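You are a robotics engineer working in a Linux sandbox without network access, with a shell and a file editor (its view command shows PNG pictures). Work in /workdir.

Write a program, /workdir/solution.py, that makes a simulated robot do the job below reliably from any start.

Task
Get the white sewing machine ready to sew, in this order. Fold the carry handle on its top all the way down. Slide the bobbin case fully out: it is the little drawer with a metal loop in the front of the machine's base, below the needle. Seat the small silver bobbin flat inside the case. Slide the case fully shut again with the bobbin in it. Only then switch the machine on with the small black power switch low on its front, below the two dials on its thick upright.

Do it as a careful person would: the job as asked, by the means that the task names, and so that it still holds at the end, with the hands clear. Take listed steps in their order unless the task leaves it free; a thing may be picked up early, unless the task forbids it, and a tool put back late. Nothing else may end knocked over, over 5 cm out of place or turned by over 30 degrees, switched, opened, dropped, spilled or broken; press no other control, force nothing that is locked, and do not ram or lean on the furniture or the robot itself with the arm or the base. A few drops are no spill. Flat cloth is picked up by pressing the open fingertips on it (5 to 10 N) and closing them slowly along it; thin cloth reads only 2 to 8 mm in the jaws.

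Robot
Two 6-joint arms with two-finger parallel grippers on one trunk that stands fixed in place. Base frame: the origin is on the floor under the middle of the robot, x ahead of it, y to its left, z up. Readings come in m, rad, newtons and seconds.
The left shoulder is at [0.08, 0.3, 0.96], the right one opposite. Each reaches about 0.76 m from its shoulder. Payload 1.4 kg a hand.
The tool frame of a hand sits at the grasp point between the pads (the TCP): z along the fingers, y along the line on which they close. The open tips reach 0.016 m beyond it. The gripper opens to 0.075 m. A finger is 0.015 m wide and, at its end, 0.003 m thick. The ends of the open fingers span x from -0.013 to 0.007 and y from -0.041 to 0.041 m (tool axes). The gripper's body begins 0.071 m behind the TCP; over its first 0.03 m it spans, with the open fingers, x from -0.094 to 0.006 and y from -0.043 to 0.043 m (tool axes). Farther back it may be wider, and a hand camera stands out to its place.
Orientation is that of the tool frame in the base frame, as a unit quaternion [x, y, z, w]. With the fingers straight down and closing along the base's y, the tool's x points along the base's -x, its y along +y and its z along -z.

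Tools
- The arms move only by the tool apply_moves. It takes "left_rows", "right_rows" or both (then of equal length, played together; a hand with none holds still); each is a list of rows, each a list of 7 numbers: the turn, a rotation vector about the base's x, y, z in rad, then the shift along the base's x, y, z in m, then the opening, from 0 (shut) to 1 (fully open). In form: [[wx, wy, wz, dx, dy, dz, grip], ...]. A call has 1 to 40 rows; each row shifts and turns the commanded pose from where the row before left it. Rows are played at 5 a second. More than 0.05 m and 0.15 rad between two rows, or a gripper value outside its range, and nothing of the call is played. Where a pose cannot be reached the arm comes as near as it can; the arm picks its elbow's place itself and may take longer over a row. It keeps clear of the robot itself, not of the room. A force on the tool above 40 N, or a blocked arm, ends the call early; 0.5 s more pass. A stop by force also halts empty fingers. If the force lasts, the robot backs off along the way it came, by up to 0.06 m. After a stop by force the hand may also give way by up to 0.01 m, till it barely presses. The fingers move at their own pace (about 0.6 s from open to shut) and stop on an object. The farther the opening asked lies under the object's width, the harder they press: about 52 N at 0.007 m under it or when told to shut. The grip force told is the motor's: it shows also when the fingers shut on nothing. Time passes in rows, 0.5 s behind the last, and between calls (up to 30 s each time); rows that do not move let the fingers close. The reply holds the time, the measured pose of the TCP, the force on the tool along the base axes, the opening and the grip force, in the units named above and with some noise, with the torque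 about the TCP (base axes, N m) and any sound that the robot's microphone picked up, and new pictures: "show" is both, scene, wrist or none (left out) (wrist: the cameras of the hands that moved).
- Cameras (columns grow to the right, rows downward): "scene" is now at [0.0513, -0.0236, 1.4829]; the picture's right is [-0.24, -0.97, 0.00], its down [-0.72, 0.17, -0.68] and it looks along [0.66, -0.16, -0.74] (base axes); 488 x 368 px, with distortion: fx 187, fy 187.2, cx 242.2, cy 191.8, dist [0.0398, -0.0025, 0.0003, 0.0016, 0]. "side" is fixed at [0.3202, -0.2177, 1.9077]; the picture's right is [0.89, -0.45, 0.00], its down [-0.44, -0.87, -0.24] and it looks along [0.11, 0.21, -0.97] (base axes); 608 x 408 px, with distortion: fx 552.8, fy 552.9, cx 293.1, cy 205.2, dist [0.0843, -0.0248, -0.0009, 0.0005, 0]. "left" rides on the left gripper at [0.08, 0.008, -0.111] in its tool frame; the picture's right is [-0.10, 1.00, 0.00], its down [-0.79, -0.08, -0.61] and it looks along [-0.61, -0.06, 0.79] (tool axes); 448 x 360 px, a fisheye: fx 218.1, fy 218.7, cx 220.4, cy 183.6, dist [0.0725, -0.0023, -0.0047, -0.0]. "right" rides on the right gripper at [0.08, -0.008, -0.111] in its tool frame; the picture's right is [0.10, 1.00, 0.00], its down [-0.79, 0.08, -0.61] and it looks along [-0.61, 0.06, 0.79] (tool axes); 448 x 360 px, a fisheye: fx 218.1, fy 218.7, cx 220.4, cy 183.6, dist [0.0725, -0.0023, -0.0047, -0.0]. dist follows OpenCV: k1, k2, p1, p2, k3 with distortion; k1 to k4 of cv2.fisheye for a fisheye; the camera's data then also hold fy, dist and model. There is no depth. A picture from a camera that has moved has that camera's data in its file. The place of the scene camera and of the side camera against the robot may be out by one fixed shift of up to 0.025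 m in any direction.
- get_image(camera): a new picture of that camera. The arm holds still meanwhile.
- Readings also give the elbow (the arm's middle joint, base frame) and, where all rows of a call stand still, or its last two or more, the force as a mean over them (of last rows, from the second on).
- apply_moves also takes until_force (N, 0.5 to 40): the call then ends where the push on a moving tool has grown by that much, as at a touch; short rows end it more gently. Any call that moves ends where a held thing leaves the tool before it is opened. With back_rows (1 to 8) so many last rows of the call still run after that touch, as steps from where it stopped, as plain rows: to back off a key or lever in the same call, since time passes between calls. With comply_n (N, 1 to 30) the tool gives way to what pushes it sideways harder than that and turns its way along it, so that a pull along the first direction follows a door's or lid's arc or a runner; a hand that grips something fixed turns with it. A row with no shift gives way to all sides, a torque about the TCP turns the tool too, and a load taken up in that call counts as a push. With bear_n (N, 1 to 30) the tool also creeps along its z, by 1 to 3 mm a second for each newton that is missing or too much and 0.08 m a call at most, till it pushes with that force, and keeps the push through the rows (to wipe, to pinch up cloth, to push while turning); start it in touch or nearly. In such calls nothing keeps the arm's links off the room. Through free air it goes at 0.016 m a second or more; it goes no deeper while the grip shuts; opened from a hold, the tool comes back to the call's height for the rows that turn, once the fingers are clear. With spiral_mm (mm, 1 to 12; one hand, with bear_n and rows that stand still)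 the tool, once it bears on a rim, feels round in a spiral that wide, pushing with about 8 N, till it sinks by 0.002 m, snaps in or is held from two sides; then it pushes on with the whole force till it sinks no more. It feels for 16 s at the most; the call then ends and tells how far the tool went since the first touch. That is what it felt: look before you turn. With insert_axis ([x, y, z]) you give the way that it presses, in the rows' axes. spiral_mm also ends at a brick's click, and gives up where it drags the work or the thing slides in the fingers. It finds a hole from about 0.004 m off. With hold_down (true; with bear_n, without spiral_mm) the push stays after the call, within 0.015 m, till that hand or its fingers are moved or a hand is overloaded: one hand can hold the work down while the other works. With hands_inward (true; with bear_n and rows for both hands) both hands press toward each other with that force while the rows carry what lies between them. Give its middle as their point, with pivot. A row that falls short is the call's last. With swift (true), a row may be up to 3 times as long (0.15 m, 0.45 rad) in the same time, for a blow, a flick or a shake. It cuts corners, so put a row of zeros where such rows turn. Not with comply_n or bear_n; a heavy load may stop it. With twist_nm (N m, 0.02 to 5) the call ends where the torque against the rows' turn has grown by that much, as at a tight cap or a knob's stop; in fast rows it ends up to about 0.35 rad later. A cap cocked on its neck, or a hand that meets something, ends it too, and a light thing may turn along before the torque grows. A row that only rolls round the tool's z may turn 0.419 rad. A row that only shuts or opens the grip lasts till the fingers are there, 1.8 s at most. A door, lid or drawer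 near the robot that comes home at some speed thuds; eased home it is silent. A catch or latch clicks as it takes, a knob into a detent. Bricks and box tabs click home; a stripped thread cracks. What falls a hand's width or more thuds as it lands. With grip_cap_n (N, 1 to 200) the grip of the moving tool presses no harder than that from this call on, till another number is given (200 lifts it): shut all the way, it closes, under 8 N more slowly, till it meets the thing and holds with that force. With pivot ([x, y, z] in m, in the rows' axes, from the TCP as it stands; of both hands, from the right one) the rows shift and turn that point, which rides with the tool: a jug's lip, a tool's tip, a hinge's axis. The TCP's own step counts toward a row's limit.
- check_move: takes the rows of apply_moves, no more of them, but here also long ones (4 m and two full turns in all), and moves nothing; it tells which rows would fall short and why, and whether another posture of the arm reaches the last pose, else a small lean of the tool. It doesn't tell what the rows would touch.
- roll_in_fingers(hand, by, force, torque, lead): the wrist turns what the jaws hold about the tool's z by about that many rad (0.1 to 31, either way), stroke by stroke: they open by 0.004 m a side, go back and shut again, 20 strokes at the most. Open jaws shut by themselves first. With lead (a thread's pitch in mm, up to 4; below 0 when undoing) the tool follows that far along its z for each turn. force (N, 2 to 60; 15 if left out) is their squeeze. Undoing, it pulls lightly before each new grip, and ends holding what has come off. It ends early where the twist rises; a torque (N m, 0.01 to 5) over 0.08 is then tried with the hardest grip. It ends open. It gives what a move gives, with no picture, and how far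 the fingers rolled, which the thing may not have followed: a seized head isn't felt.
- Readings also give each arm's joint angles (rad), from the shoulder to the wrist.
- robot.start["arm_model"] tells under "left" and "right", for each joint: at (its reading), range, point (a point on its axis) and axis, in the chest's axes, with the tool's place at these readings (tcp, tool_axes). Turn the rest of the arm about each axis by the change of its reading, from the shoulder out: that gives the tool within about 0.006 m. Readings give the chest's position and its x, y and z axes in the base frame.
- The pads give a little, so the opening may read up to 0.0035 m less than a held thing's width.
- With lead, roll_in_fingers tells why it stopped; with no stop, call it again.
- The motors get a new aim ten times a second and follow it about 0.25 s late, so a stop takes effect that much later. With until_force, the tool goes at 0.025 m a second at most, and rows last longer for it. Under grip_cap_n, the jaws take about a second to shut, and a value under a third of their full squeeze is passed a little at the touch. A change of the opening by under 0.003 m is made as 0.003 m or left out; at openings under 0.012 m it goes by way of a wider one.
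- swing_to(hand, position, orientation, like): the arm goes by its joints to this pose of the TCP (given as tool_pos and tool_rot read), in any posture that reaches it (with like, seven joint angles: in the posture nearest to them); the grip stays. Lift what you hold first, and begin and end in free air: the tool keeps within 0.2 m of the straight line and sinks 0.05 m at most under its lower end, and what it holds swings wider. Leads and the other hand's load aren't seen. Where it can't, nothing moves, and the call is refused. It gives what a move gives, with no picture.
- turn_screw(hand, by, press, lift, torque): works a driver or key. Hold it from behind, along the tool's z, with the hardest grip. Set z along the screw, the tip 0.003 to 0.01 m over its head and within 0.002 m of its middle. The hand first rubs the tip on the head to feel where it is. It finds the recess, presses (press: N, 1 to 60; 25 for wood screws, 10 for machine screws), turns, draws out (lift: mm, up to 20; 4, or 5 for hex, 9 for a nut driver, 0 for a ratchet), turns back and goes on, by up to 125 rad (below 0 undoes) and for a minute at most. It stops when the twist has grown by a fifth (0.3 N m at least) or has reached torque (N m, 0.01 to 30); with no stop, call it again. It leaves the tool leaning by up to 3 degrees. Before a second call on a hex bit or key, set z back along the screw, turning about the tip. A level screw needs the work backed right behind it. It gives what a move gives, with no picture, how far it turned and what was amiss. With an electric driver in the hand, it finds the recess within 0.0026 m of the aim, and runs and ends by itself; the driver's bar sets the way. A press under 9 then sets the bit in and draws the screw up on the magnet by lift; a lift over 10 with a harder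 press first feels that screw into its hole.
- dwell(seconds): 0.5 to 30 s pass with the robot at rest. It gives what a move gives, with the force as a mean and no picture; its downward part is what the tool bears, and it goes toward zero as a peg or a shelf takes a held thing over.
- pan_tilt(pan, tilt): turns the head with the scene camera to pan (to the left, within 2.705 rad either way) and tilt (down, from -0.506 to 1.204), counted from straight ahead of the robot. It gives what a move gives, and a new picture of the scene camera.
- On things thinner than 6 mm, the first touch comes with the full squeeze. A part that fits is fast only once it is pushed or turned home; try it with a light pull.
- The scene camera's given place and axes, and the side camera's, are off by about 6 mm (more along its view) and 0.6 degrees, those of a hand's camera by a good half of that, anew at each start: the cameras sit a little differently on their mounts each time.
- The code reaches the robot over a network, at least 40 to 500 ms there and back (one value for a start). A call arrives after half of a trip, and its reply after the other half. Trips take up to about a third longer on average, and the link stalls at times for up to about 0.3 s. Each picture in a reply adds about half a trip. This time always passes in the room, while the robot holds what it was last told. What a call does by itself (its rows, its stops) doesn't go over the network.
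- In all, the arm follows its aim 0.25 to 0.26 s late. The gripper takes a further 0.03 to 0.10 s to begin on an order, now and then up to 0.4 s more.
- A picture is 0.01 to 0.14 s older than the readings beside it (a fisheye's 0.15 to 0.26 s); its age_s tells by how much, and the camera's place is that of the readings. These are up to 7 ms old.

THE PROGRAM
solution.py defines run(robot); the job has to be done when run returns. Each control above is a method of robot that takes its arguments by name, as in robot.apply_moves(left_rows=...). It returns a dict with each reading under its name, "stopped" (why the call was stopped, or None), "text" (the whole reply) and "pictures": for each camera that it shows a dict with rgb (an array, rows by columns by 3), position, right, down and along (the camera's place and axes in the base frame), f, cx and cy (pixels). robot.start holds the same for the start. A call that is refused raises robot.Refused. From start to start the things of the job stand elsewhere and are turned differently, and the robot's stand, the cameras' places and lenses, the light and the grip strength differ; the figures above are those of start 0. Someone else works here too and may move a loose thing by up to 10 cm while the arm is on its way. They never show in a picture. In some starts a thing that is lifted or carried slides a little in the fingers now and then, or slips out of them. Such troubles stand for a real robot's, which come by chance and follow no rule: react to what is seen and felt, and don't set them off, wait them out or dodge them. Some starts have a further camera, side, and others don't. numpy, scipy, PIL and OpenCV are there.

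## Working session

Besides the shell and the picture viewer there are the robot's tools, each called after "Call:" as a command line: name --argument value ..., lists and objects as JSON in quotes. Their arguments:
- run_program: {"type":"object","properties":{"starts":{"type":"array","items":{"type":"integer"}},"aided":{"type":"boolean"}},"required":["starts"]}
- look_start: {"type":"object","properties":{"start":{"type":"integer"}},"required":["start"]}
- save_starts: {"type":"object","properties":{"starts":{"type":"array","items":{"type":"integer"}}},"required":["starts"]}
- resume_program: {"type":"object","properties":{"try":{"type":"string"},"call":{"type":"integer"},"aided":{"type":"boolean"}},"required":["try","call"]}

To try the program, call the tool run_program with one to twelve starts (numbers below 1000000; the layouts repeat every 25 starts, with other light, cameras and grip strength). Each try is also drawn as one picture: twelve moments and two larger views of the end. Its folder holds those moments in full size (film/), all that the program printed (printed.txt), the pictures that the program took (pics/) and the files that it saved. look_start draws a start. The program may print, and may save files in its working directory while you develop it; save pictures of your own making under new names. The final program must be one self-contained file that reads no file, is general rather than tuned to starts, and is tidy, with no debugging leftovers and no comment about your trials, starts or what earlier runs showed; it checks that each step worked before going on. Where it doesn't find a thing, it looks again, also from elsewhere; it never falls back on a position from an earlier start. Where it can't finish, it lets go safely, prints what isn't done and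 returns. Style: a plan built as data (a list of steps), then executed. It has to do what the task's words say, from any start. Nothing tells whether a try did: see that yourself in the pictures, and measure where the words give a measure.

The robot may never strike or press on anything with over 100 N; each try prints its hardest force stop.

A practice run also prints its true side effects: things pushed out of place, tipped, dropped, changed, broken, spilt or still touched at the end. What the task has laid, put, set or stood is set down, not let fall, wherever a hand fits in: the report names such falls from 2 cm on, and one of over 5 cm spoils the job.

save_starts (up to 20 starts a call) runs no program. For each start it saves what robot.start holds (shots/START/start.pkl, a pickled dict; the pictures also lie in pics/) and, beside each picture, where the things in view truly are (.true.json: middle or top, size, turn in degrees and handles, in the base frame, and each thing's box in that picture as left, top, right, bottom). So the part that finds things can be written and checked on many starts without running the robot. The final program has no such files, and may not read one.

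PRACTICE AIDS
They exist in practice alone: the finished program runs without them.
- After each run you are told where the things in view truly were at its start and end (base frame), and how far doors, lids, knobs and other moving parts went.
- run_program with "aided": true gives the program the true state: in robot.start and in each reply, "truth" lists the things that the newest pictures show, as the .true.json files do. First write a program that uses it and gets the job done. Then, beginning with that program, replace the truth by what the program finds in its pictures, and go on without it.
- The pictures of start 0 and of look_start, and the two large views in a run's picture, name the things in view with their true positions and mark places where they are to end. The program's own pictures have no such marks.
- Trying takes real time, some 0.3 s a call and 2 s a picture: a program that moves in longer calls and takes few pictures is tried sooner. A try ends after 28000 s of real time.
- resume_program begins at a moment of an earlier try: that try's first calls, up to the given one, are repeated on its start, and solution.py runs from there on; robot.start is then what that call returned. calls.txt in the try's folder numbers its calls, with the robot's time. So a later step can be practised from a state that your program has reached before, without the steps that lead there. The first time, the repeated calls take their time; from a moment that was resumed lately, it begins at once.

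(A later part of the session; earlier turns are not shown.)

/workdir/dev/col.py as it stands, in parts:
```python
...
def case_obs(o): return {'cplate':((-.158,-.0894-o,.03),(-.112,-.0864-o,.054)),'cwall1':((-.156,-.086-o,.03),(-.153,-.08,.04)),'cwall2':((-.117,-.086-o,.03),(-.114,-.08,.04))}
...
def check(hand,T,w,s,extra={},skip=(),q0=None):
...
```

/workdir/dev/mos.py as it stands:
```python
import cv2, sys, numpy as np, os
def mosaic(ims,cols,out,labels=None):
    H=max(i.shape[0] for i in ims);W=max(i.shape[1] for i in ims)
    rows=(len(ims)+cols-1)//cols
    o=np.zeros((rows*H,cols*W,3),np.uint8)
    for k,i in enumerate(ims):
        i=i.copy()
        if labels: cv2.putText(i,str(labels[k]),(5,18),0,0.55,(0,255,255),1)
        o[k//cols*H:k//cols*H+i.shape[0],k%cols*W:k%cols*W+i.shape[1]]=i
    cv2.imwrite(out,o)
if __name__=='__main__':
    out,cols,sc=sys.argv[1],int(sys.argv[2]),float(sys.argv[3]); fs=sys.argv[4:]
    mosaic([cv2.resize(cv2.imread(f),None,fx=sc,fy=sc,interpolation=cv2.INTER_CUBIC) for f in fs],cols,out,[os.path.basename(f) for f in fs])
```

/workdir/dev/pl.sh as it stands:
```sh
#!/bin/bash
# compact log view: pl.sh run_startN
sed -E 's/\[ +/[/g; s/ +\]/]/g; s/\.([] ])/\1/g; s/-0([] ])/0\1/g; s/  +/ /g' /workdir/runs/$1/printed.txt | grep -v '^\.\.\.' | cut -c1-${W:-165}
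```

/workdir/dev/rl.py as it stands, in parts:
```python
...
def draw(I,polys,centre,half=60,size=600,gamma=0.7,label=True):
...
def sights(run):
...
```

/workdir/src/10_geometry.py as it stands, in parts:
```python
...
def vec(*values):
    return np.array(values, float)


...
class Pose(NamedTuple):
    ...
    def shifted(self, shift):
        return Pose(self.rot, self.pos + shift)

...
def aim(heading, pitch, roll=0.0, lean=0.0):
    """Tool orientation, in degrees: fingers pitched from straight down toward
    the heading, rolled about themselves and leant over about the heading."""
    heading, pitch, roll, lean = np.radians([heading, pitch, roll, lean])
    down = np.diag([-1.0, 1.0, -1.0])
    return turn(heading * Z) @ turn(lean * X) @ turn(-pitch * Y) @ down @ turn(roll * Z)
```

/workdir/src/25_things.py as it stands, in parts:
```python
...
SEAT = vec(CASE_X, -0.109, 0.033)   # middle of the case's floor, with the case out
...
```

```bash
cd /workdir && cat dev/kin.py | head -60; cat dev/col.py | head -50; W=220 dev/pl.sh 013_start23 | sed -n '/== seat/,$p' | grep -v ' look ' | sed -n '14,40p'
```

```text
import numpy as np, pickle
from scipy.spatial.transform import Rotation as Rot
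from scipy.optimize import least_squares
ST=pickle.load(open('/workdir/shots/0/start.pkl','rb'))
class Arm:
    def __init__(s,hand,start=ST):
        m=start['arm_model'][hand]; s.idx=[0,1,3,4,5,6]
        s.at=np.array(m['at'])[s.idx]; s.rng=np.array(m['range'])[s.idx]
        s.pt=np.array(m['point'])[s.idx]+[0,0,0.96]; ax=np.array(m['axis'])[s.idx]; s.ax=ax/np.linalg.norm(ax,axis=1)[:,None]
        s.tcp=np.array(m['tcp'])+[0,0,0.96]; s.R=Rot.from_matrix(np.array(m['tool_axes']).T).as_matrix()
    def fk(s,q,all=False):
        R=np.eye(3);t=np.zeros(3);P=[];A=[];Ts=[]
        for i in range(6):
            P.append(R@s.pt[i]+t);A.append(R@s.ax[i])
            Ri=Rot.from_rotvec(s.ax[i]*(q[i]-s.at[i])).as_matrix()
            t=t+R@(s.pt[i]-Ri@s.pt[i]);R=R@Ri;Ts.append((R,t))
        if all: return R@s.tcp+t,R@s.R,np.array(P),np.array(A),Ts
        return R@s.tcp+t,R@s.R
    def ik(s,p,R,q0=None):
        q=(s.at if q0 is None else q0).copy()
        for it in range(80):
            pp,RR,P,A,_=s.fk(q,True)
            e=np.r_[p-pp,0.3*Rot.from_matrix(R@RR.T).as_rotvec()]
            if np.linalg.norm(e)<1e-5: break
            J=np.r_[np.cross(A,pp-P).T,0.3*A.T]
            d=J.T@np.linalg.solve(J@J.T+1e-4*np.eye(6),e)
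            d*=min(1,0.4/np.abs(d).max())
            q=np.clip(q+d,s.rng[:,0],s.rng[:,1])
        return q,np.linalg.norm(e),np.minimum(q-s.rng[:,0],s.rng[:,1]-q).min()
def rz(a): return Rot.from_euler('z',a,degrees=True).as_matrix()
def tool(head,pitch,roll=0):
    "heading (deg from +x), pitch from straight down toward heading, roll about tool z"
    return rz(head)@Rot.from_euler('y',-pitch,degrees=True).as_matrix()@np.diag([-1.,1,-1])@rz(roll)
def mach(s): return rz(-45),np.array([0.58+s*.7071,-0.028-s*.7071,0.77])
if __name__=='__main__':
    np.set_printoptions(precision=2,suppress=True)
    for name,hand,p,o in [('look','right',[-0.05,-0.25,0.2],(90,45)),('look','right',[-0.135,-0.2,0.12],(90,30)),('loop','right',[-0.135,-0.1,0.045],(90,40)),('loop out','right',[-0.135,-0.16,0.045],(90,40)),
        ('place','left',[-0.135,-0.11,0.05],(0,30)),('place','left',[-0.135,-0.11,0.05],(20,30)),('pick','left',[-0.445,-0.06,0.015],(0,30)),('pick','left',[-0.345,-0.06,0.015],(0,30)),('pick','right',[-0.445,-0.06,0.015],(90,30)),
        ('handle','right',[0,0.03,0.335],(80,55)),('handle','right',[0,0.03,0.335],(80,40)),('handle','left',[0,0.03,0.335],(10,55)),('handle','left',[0,-0.03,0.31],(10,55)),('sw','right',[0.155,-0.08,0.095],(60,75)),('sw','right',[0.155,-0.08,0.095],(60,75,90)),('sw','right',[0.155,-0.08,0.095],(60,75,-90))]:
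        a=Arm(hand);print(name,hand,p,o)
        for s in (-.1,0,.1):
            R,t=mach(s);q,e,m=a.ik(R@np.array(p)+t,R@tool(*o));print('    ',s,q,'err %.3f margin %.2f'%(e,m))
from mdl import *
import kin
def grid(lo,hi,n=5): return np.array(list(itertools.product(*[np.linspace(a,b,n) for a,b in zip(lo,hi)])))
def cyl(a,b,r,n=5):
    a,b=np.array(a,float),np.array(b,float); s=spokes(unit(b-a),12)*r
    return np.concatenate([a+(b-a)*t+s for t in np.linspace(0,1,n)])
def hand_pts(w,side):
    P={}
    f=[]
    for z in np.linspace(0.0155,-0.05,28):
        x0=np.interp(-z,[-0.0155,-0.0088,-0.0006,0.0112,0.05],[-0.005,-0.011,-0.0182,-0.0256,-0.06]); t=np.interp(-z,[-0.012,0.009,0.027,0.05],[0.003,0.0065,0.0135,0.024])
        f+=[(x,s*(w/2+y),z) for x in np.linspace(x0,0.006,6) for y in(0,t) for s in(-1,1)]
    f=np.array(f); P['tip']=f[f[:,2]>0.003]; P['finger']=f[f[:,2]<=0.003]
    P['carriage']=grid((-0.094,-0.043-w/2,-0.075),(0.006,0.043+w/2,-0.05),7); P['plate']=np.r_[grid((-0.094,-0.043,-0.09),(0.006,0.043,-0.07)),grid((-0.1,-.015,-.115),(-.07,.015,-.085),3)]
    P['motor']=cyl((-0.044,0,-0.09),(-0.044,0,-0.2),0.031)
    c=vec(0.08,0.008*side,-0.111); al=vec(-.61,-.06*side,.79)
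    P['camera']=np.r_[cyl(c,c-0.028*al,0.02,2),cyl(c-0.015*al,(-0.02,0,-0.13),0.006)]
    return P
OBS={'base':((-.2,-.085,0),(.2,.085,.07)),'upright':((.07,-.064,.066),(.2,.064,.28)),'arm':((-.185,-.05,.194),(.09,.05,.292)),'head':((-.185,-.05,.15),(-.09,.05,.215)),
 'keys':((-.162,-.056,.173),(-.104,-.05,.197)),'ldial':((.122,-.086,.137),(.148,-.06,.163)),'sdial':((.117,-.086,.207),(.153,-.06,.243)),'tdial':((-.072,-.07,.238),(-.048,-.05,.262)),
 'needle':((-.16,-.025,.07),(-.11,.025,.15)),'spool':((.095,.02,.29),(.125,.05,.35)),'table':((-2,-.2,-.03),(.32,.6,0)),'wall':((.32,-2,-1),(.4,2,2)),'plug':((.27,-.1,.08),(.32,-.04,.14))}
def case_obs(o): return {'cplate':((-.158,-.0894-o,.03),(-.112,-.0864-o,.054)),'cwall1':((-.156,-.086-o,.03),(-.153,-.08,.04)),'cwall2':((-.117,-.086-o,.03),(-.114,-.08,.04))}
def bdist(P,b):
    d=np.maximum(np.array(b[0])-P,P-np.array(b[1])); return (np.linalg.norm(np.maximum(d,0),axis=1)+np.minimum(d.max(1),0)).min()
ARMS={h:kin.Arm(h) for h in('left','right')}
def check(hand,T,w,s,extra={},skip=(),q0=None):
    a=ARMS[hand]; R,t=kin.mach(s); M=Pose(R,t); B=M@T
    q,e,m=a.ik(B.pos,B.rot,q0)
    P={k:T.apply(v) for k,v in hand_pts(w,1 if hand=='left' else -1).items()}
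    _,_,J,A,Ts=a.fk(q,True); J=M.inverse().apply(J); A=A@R
    c=J[4]-A[4]*dot(A[4],J[4]-J[5]); c=c+ (J[3]-J[4]-A[4]*dot(A[4],J[3]-J[4]))*0.25
    P['wrist']=np.r_[cyl(c+0.03*A[4],c+0.1*A[4],0.038),cyl(J[3]-.04*A[3],J[3]+.04*A[3],.035)]; P['forearm']=cyl(J[2],J[3],0.04,8)
    D=sorted((bdist(p,b),k,o) for k,p in P.items() for o,b in {**OBS,**extra}.items() if (k,o) not in skip)
    reach=np.linalg.norm(J[3]-J[1])
    return q,e,m,D,reach
def report(name,hand,T,w,ss=(-.1,0,.1),n=4,**k):
    for s in ss:
        q,e,m,D,reach=check(hand,T,w,s,**k)
        print(f'{name:14s} s{s:5.2f} q',q.round(2),f'err {e*1000:.0f} marg {m:.2f} reach {reach:.3f} ',' '.join(f'{k}/{o}:{d*1000:.0f}' for d,k,o in D[:n]))
def radial(hand,p,s): 
    R,t=kin.mach(s); j=R.T@(vec(0.06,0.3 if hand=='left' else -0.3,0)-t); return np.degrees(np.arctan2(p[1]-j[1],p[0]-j[0]))
105 open l at[-444.2 -81 14.3] F[2.5 -0.1 -11.4] w0.0194 | H85.0 C0.052 P0.0 B[-445 -82 6]0 M[0.651, -0.099]-45.0
 fit [-443.8 -82.1 15.6] tilt 4 like 0.97 from [-446.6 -82.2 22.1] | H85.0 C0.052 P0.0 B[-450 -82 23]1 M[0.651, -0.099]-45.0
109 travel l at[-204.4 -133.2 49.5] miss[-0.6 0.1 4.7][-0.3 -0.4 0.6] F[0.1 0.2 0] w0.019 | H85.0 C0.052 P0.0 B[-206 -131 40]9 M[0.651, -0.099]-45.0
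111 travel l at[-188.2 -124.7 83.8] miss[0.5 -3.5 5][-0.1 -0.5 0.2] F[0.3 0.7 -1.2] w0.019 | H85.0 C0.052 P0.0 B[-190 -125 75]10 M[0.651, -0.099]-45.0
114 guide l at[-178.6 -115.1 79.1] miss[0.1 0.2 0.3][0.2 -0.1 -0.2] F[0.1 0.4 -0.7] w0.019 | H85.0 C0.052 P0.0 B[-181 -113 68]10 M[0.651, -0.099]-45.0
 apply_moves left hand out of reach, approached as far as the arm can row 1 (row 1: the arm can't take that pose from this posture; short by 0.003 m and 0.0 rad)
Trouble with 'seat the bobbin in the case': the left hand was stopped: out of reach
 apply_moves left hand out of reach, approached as far as the arm can row 2 (row 2: the arm can't take that pose from this posture; short by 0.011 m and 0.0 rad)
Trouble with 'get clear': the left hand was stopped: out of reach
 fit [-156.1 -111.8 62.2] tilt 11 like 0.97 from [-157.8 -112 63.7] | H85.0 C0.052 P0.0 B[-163 -112 69]10 M[0.651, -0.099]-45.0
126 travel l at[-191 -119.8 74.3] miss[-0.4 1.7 -6.1][0 0.9 -0.3] F[0.3 -0.3 -0.4] w0.019 | H85.0 C0.052 P0.0 B[-194 -116 63]10 M[0.651, -0.099]-45.0
130 guide l at[-180.3 -116 78.7] miss[0.2 -0.5 -1.7][0.1 0.4 0.2] F[0.1 0.2 -0.6] w0.019 | H85.0 C0.052 P0.0 B[-182 -116 69]10 M[0.651, -0.099]-45.0
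 apply_moves left hand out of reach, approached as far as the arm can row 1 (row 1: the arm can't take that pose from this posture; short by 0.009 m and 0.0 rad)
Trouble with 'seat the bobbin in the case': the left hand was stopped: out of reach
 apply_moves left hand out of reach, approached as far as the arm can row 2 (row 2: the arm can't take that pose from this posture; short by 0.011 m and 0.0 rad)
Trouble with 'get clear': the left hand was stopped: out of reach
 fit [-157.3 -115.5 68.1] tilt 12 like 0.97 from [-157.6 -115.5 68.3] | H85.0 C0.052 P0.0 B[-165 -116 75]10 M[0.651, -0.099]-45.0
142 travel l at[-191 -119.3 74.5] miss[-0.2 2.2 -6.2][0 0.9 -0.3] F[0.3 -0.4 -0.3] w0.019 | H85.0 C0.052 P0.0 B[-194 -115 63]10 M[0.651, -0.099]-45.0
146 guide l at[-181.2 -116 80.2] miss[-0.4 -0.5 -0.5][-0.1 -0.1 0.3] F[-0.1 0.3 -0.6] w0.019 | H85.0 C0.052 P0.0 B[-184 -116 70]10 M[0.651, -0.099]-45.0
 apply_moves left hand out of reach, approached as far as the arm can row 1 (row 1: the arm can't take that pose from this posture; short by 0.004 m and 0.0 rad)
Trouble with 'seat the bobbin in the case': the left hand was stopped: out of reach
 apply_moves left hand out of reach, approached as far as the arm can row 2 (row 2: the arm can't take that pose from this posture; short by 0.011 m and 0.0 rad)
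Trouble with 'get clear': the left hand was stopped: out of reach
 fit [-156.3 -114.9 73.3] tilt 12 like 0.97 from [-156.5 -115 73.6] | H85.0 C0.052 P0.0 B[-165 -115 80]10 M[0.651, -0.099]-45.0
158 travel l at[-191.7 -119.5 74.9] miss[-0.7 2 -6][-0.1 0.4 -0.2] F[-0.5 -0.5 2.2] w0.019 | H85.0 C0.052 P0.0 B[-194 -117 63]10 M[0.651, -0.099]-45.0
162 guide l at[-180.4 -115.8 81.2] miss[0.7 -0.2 0.3][0.1 0 0.3] F[-0.3 0.2 0.1] w0.019 | H85.0 C0.052 P0.0 B[-182 -116 71]10 M[0.651, -0.099]-45.0
 apply_moves left hand out of reach, approached as far as the arm can row 1 (row 1: the arm can't take that pose from this posture; short by 0.007 m and 0.0 rad)
```

```bash
cd /workdir/dev && cat mdl.py | head -20; cat > t28.py <<'E'
from col import *
HOLD=vec(-.001,0,.011)
def tool_at(rot, tool_point, place): return Pose(rot, place - rot @ tool_point)
for p in (15,20,25,30,35):
  for s in (0.1,-0.1):
    for h in (0.006,0.04):
        T=tool_at(aim(0,p,lean=10),HOLD,SEAT+h*Z)
        q,e,m,D,reach=check('left',T,0.027,s,extra=case_obs(.052))
        # reach margin along +x
        k=0
        while k<100 and check('left',T.shifted(k*.001*X),0.027,s)[1]<0.0005: k+=5
        print(p,s,h,q.round(2),'err',round(e*1000),'marg',round(m,2),'reach',round(reach,3),'xroom',k,' '.join(f'{k}/{o}:{d*1000:.0f}' for d,k,o in D[:3]))
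E
python3 t28.py
```

```text
import sys,glob,json,pickle
for f in sorted(glob.glob('/workdir/src/[12]*.py')): exec(compile(open(f).read(),f,'exec'))
sys.path.insert(0,'/workdir/dev')
from mos import mosaic
np.set_printoptions(precision=4,suppress=True,linewidth=170)
def load(f):
    p=json.load(open(f.replace('.png','.json'))); p['rgb']=cv2.imread(f)[:,:,::-1].copy(); return p
def true_machine(start):
    s={14:.1,16:-.1,17:.05,19:.05,21:.1,23:.1,24:.1}.get(start%25,0)
    return Pose(turn(-np.pi/4*Z),vec(0.58+s*.70711,-0.028-s*.70711,0.77))
def overlay(view,model,camera,sc=2,crop=None,raw=None):
    im=(255*(np.clip(view.rgb if raw is None else raw,0,255)[:,:,::-1]/255.)**0.75).astype(np.uint8)
    im[view.free==0]=(im[view.free==0]*0.6+np.array([60,0,0])).astype(np.uint8)
    im=cv2.resize(im,None,fx=sc,fy=sc,interpolation=cv2.INTER_CUBIC)
    e,P,px,n=visible_edges(view,model,camera)
    if len(e):
        off,cl=match_edges(view,e,px,n,2.5)
        for p,o,c in zip(px,off,cl):
            cv2.circle(im,tuple(np.rint(((p+.5)*sc-.5)*8).astype(int)),10,(0,255,0) if c>0.3 and abs(o)<1 else (0,255,255) if c>0.3 else (0,0,255),-1,cv2.LINE_AA,3)
    if crop is not None: im=im[int(crop[1]*sc):int(crop[3]*sc),int(crop[0]*sc):int(crop[2]*sc)]
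15 0.1 0.006 [ 0.79  1.27  0.47  1.13  1.74 -0.04] err 15 marg 0.4 reach 0.513 xroom 0 finger/cplate:5 finger/base:5 tip/base:7
15 0.1 0.04 [ 0.79  1.22  0.44  1.21  1.74 -0.04] err 22 marg 0.33 reach 0.514 xroom 0 tip/base:7 carriage/keys:13 carriage/head:15
15 -0.1 0.006 [ 0.8   0.43  1.96  0.48  1.74 -0.03] err 0 marg 1.05 reach 0.336 xroom 100 finger/cplate:5 finger/base:5 tip/base:7
15 -0.1 0.04 [ 0.8   0.37  1.9   0.61  1.74 -0.03] err 0 marg 0.93 reach 0.348 xroom 100 tip/base:7 carriage/keys:13 carriage/head:15
20 0.1 0.006 [ 0.79  1.21  0.59  0.99  1.74 -0.05] err 0 marg 0.55 reach 0.508 xroom 10 finger/base:5 finger/cplate:5 tip/base:7
20 0.1 0.04 [ 0.79  1.27  0.33  1.19  1.74 -0.05] err 0 marg 0.29 reach 0.516 xroom 5 tip/base:7 carriage/keys:13 finger/base:15
20 -0.1 0.006 [ 0.8   0.37  2.07  0.35  1.74 -0.05] err 0 marg 0.98 reach 0.314 xroom 100 finger/base:5 finger/cplate:5 tip/base:7
20 -0.1 0.04 [ 0.8   0.3   2.01  0.48  1.74 -0.05] err 0 marg 1.04 reach 0.326 xroom 100 tip/base:7 carriage/keys:13 finger/base:15
25 0.1 0.006 [ 0.79  1.04  0.93  0.73  1.73 -0.07] err 0 marg 0.81 reach 0.486 xroom 35 finger/base:4 finger/cplate:4 tip/base:7
25 0.1 0.04 [ 0.79  1.02  0.84  0.84  1.73 -0.07] err 0 marg 0.69 reach 0.494 xroom 25 tip/base:7 carriage/keys:13 finger/base:14
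25 -0.1 0.006 [ 0.8   0.31  2.18  0.21  1.73 -0.06] err 0 marg 0.87 reach 0.292 xroom 100 finger/base:4 finger/cplate:4 tip/base:7
25 -0.1 0.04 [ 0.8   0.23  2.12  0.35  1.73 -0.06] err 0 marg 0.93 reach 0.305 xroom 100 tip/base:7 carriage/keys:13 finger/base:14
30 0.1 0.006 [ 0.79  0.94  1.15  0.52  1.73 -0.08] err 0 marg 1.02 reach 0.464 xroom 55 finger/base:3 finger/cplate:3 finger/cwall1:6
30 0.1 0.04 [ 0.79  0.9   1.08  0.63  1.73 -0.08] err 0 marg 0.91 reach 0.471 xroom 50 tip/base:6 carriage/keys:13 finger/base:13
30 -0.1 0.006 [ 0.8   0.26  2.28  0.07  1.73 -0.08] err 0 marg 0.77 reach 0.27 xroom 100 finger/base:3 finger/cplate:3 finger/cwall1:6
30 -0.1 0.04 [ 0.8   0.18  2.22  0.21  1.73 -0.08] err 0 marg 0.83 reach 0.282 xroom 100 tip/base:6 carriage/keys:13 finger/base:13
35 0.1 0.006 [ 0.79  0.87  1.33  0.33  1.72 -0.1 ] err 0 marg 1.19 reach 0.442 xroom 80 finger/base:2 finger/cplate:3 finger/cwall1:5
35 0.1 0.04 [ 0.79  0.82  1.27  0.43  1.72 -0.1 ] err 0 marg 1.1 reach 0.449 xroom 70 tip/base:6 finger/base:12 carriage/keys:13
35 -0.1 0.006 [ 0.79  0.23  2.38 -0.08  1.72 -0.09] err 0 marg 0.67 reach 0.248 xroom 100 finger/base:2 finger/cplate:3 finger/cwall1:5
35 -0.1 0.04 [ 0.79  0.13  2.33  0.07  1.72 -0.09] err 0 marg 0.73 reach 0.26 xroom 100 tip/base:6 finger/base:12 carriage/keys:13
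```

```bash
cd /workdir && W=120 dev/pl.sh 013_start30 | sed -n '/== switch the/,$p' | grep 'press\|guide' | head -24; W=130 dev/pl.sh 013_start30 | sed -n '/== slide the bobbin case shut/,/== take/p' | grep 'press' | tail -8;  for s in 1 12; do W=130 dev/pl.sh 013_start$s | sed -n '/== fold/,/== take/p' | grep 'press' | tail -6; done
```

```text
181 guide r at[134.5 -105.5 98.3] miss[0.1 -0.5 0.6][0.3 -0.3 0.2] F[1.8 3.5 -0.8] w0.0 | H85.0 C0.0 P0.0 B[-139 -56 39]
185 guide r at[133.7 -85.1 97.1] miss[-0.6 -0.2 -0.7][-0.1 0.2 0.3] F[1.7 3.2 -0.9] w0.0 | H85.0 C0.0 P0.0 B[-139 -56 39
186 press2.0 r at[142.3 -89.5 99.2] miss[8.5 -4.5 1.4][0 -0.4 -1.8] F[1.1 1 -0.1] w0.0 | H85.0 C0.0 P0.0 B[-139 -56 39]0
188 press3.0 r at[140.9 -86.6 100.1] miss[1.6 -1.6 2.3][0.3 -0.4 -0.8] F[3.4 1.2 -0.4] w0.0 | H85.0 C0.0 P0.0 B[-139 -56
190 press4.0 r at[140.5 -86.1 101.3] miss[0.8 -1.1 3.5][0.4 -0.3 -0.4] F[4.8 1.5 -0.4] w0.0 | H85.0 C0.0 P0.0001 B[-139 
192 press5.0 r at[140.2 -85.7 100.1] miss[0.4 -0.8 2.3][0.4 -0.1 -0.4] F[5.7 1.1 -0.4] w0.0 | H85.0 C-0.0 P0.0001 B[-139
194 press6.0 r at[140.6 -85.9 99.5] miss[0.7 -1 1.8][0.5 0.1 -0.6] F[6.5 0.7 -0.3] w0.0 | H85.0 C0.0 P0.0001 B[-139 -56 
196 press7.0 r at[140.6 -86.1 99.8] miss[0.6 -1.1 2][0.6 0.1 -0.4] F[8.1 1.5 -0.5] w0.0 | H85.0 C0.0 P0.0002 B[-139 -56 
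198 press8.0 r at[140.4 -85.8 99.3] miss[0.4 -0.8 1.5][0.4 0 -0.5] F[8.8 0.8 -0.4] w0.0 | H85.0 C0.0 P0.0002 B[-139 -56 
200 press9.0 r at[140.7 -86.2 99.3] miss[0.6 -1.2 1.6][0.5 0.4 -0.5] F[10.2 1.5 -0.3] w0.0 | H85.0 C-0.0 P0.0005 B[-139 
202 press10.0r at[145 -88.8 99] miss[4.6 -3.8 1.2][0.5 -0.1 -1.2] F[11.3 2.6 -0.7] w0.0 | H85.0 C0.0 P0.0053 B[-139 -56 
204 press10.0r at[150.1 -88 102.7] miss[5.1 -3 4.9][1 -0.3 -1.6] F[10.4 1.3 -0.6] w0.0 | H85.0 C-0.0 P0.01 B[-139 -56 39
206 press10.0r at[203.9 -116.5 113.5] miss[54 -31.6 15.7][1.5 -2.4 -11.7] F[2.3 2 -0.3] w0.0 | H85.0 C0.0 P0.01 B[-139 -
208 press10.0r at[261.6 -121.2 121.2] miss[55 -36.2 23.4][2 -2.9 -13.4] F[1.6 1.8 -0.3] w0.0 | H85.0 C0.0 P0.01 B[-139 -
222 guide r at[144.4 -104.1 99] miss[0.1 0.8 1.3][0.4 -0.3 0.4] F[1.5 2.7 -0.6] w0.0 | H85.0 C0.0 P0.01 B[-139 -56 39]0 
226 guide r at[144.3 -84.3 97.2] miss[-0.1 0.7 -0.6][0.1 -0.4 0.2] F[1.9 3.4 -1.2] w0.0 | H85.0 C0.0 P0.01 B[-139 -56 39
227 press2.0 r at[152.4 -88.8 98.4] miss[8.1 -3.8 0.6][0.2 -0.4 -2.1] F[0.3 -0.5 0] w0.0 | H85.0 C0.0 P0.01 B[-139 -56 3
150 press4.0 l at[-141.4 -157.9 48.4] miss[-0.8 3.3 1][0.9 0.4 -1.2] F[-0.1 3.1 -0.3] w0.007 | H85.0 C0.0477 P0.0 B[-139 -104 39]0
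152 press5.0 l at[-141 -148.8 48.4] miss[-0.4 9.3 1][1.7 0.5 -0.9] F[-0.4 2.9 0.2] w0.007 | H85.0 C0.0385 P0.0 B[-139 -95 39]0 M[0
154 press4.5 l at[-140.8 -140.2 48.2] miss[-0.2 8.7 0.8][1.9 0.7 -0.4] F[0.5 2.9 -1.3] w0.007 | H85.0 C0.0292 P0.0 B[-139 -86 39]0
156 press4.0 l at[-140.8 -130.4 47.9] miss[-0.2 9.2 0.5][2.4 0.9 -0.4] F[0.9 2.4 -2.3] w0.0069 | H85.0 C0.0199 P0.0 B[-139 -76 39]
158 press3.5 l at[-140.6 -123.1 47.6] miss[0 7.1 0.2][2.8 0.6 -0.5] F[1.2 2.3 -3.4] w0.0069 | H85.0 C0.0129 P0.0 B[-140 -69 39]0 M
160 press3.5 l at[-140.4 -114.8 47.4] miss[0.2 8.3 0][2.6 0.9 -0.3] F[1.3 2.2 -3.1] w0.0069 | H85.0 C0.0044 P0.0 B[-139 -60 39]0 M
162 press3.0 l at[-140.6 -109.9 47.3] miss[0 4.6 -0.1][2.3 0.6 -0.3] F[1.4 2.4 -3.4] w0.0069 | H85.0 C-0.0 P0.0 B[-139 -56 39]0 M[
164 press3.0 l at[-140.6 -109.9 47.5] miss[0 0.3 0.1][1.6 0.6 -0.5] F[1.8 3.4 -4] w0.0067 | H85.0 C-0.0 P0.0 B[-139 -56 39]0 M[0.5
23 press2.9 r at[1.5 -10.5 338.6] miss[-0.1 2.3 4.9][0.6 -0.1 -0.3] F[0.6 0.5 -3.6] w0.0 | H32.1 C0.0 P0.0 B[-280 -57 6]0 M[0.58, 
24 press2.9 r at[1.5 -17 334.2] miss[-0.2 0.9 6.2][0.6 -0.1 -0.3] F[0.7 1.4 -3.8] w0.0 | H42.1 C0.0 P0.0 B[-280 -57 6]0 M[0.58, -0
25 press2.8 r at[1.5 -22.3 329.6] miss[-0.2 -0.4 8][0.9 -0.2 -0.4] F[0.8 1.8 -4] w0.0 | H51.9 C0.0 P0.0 B[-280 -57 6]0 M[0.58, -0.
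26 press2.8 r at[1.6 -28 312.5] miss[-0.1 -3.4 -2][-0.7 0.3 -0.5] F[0.4 1.3 -3] w0.0 | H78.4 C0.0 P0.0 B[-280 -57 6]0 M[0.58, -0.0
27 press2.8 r at[1.8 -28.1 307.3] miss[0.1 -2.1 0.3][-0.7 0.2 -0.6] F[1 3.3 -3.7] w0.0 | H85.0 C0.0 P0.0 B[-280 -57 6]0 M[0.58, -0
28 press4.0 r at[1.9 -27.7 306.7] miss[0.2 -1.8 -0.3][-0.5 0.2 -0.3] F[0.5 1.8 -4.4] w0.0 | H85.0 C0.0 P0.0 B[-280 -57 6]0 M[0.58,
23 press2.9 r at[0.5 -9.6 339.3] miss[-1.1 3.1 5.6][0.9 -0.3 0.3] F[0.3 -0.8 -3.4] w0.0 | H31.1 C0.0 P0.0 B[-433 -43 6]0 M[0.58, -
24 press2.9 r at[0.8 -15.4 335.9] miss[-0.8 2.5 7.8][0.8 -0.2 0.3] F[0.9 1.6 -4] w0.0 | H40.1 C0.0 P0.0 B[-433 -43 6]0 M[0.58, -0.
25 press2.8 r at[0.6 -20.1 331.7] miss[-1 1.8 10.1][1.2 -0.3 0.2] F[0.8 1.6 -4.1] w0.0 | H48.1 C0.0 P0.0 B[-433 -43 6]0 M[0.58, -0
26 press2.8 r at[1.4 -23.8 325.2] miss[-0.2 0.7 10.7][1.1 -0.2 0.1] F[1.1 2.9 -4.4] w0.0 | H59.4 C0.0 P0.0 B[-433 -43 6]0 M[0.58, 
27 press2.8 r at[0.9 -27.7 308.1] miss[-0.7 -1.7 1.1][-0.6 0.3 -0.1] F[1 3.2 -3.7] w0.0 | H85.0 C0.0 P0.0 B[-433 -43 6]0 M[0.58, -
28 press4.0 r at[0.4 -26.9 307.2] miss[-1.2 -1 0.2][-0.3 0 0.1] F[0.4 1.2 -4.3] w0.0 | H85.0 C0.0 P0.0 B[-433 -43 6]0 M[0.58, -0.0
```

```bash
cd /workdir/dev && cat > t29.py <<'E'
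from rl import *
ims=[]
for run,ks in (('013_start30',(175,178,182,187,205)),('013_start12',(208,211,214,233,240))):
    S=[s for s in sights(run) if s['hand']=='right' and s['k']>150]
    for k in ks:
        s=min(S,key=lambda s:abs(s['k']-k))
        ims.append(draw(s,[],(0.158,-0.072,0.095),half=35,size=300))
cv2.imwrite('a.png',np.vstack([np.hstack(ims[:5]),np.hstack(ims[5:])]))
E
python3 t29.py
```

```text
(no output)
```

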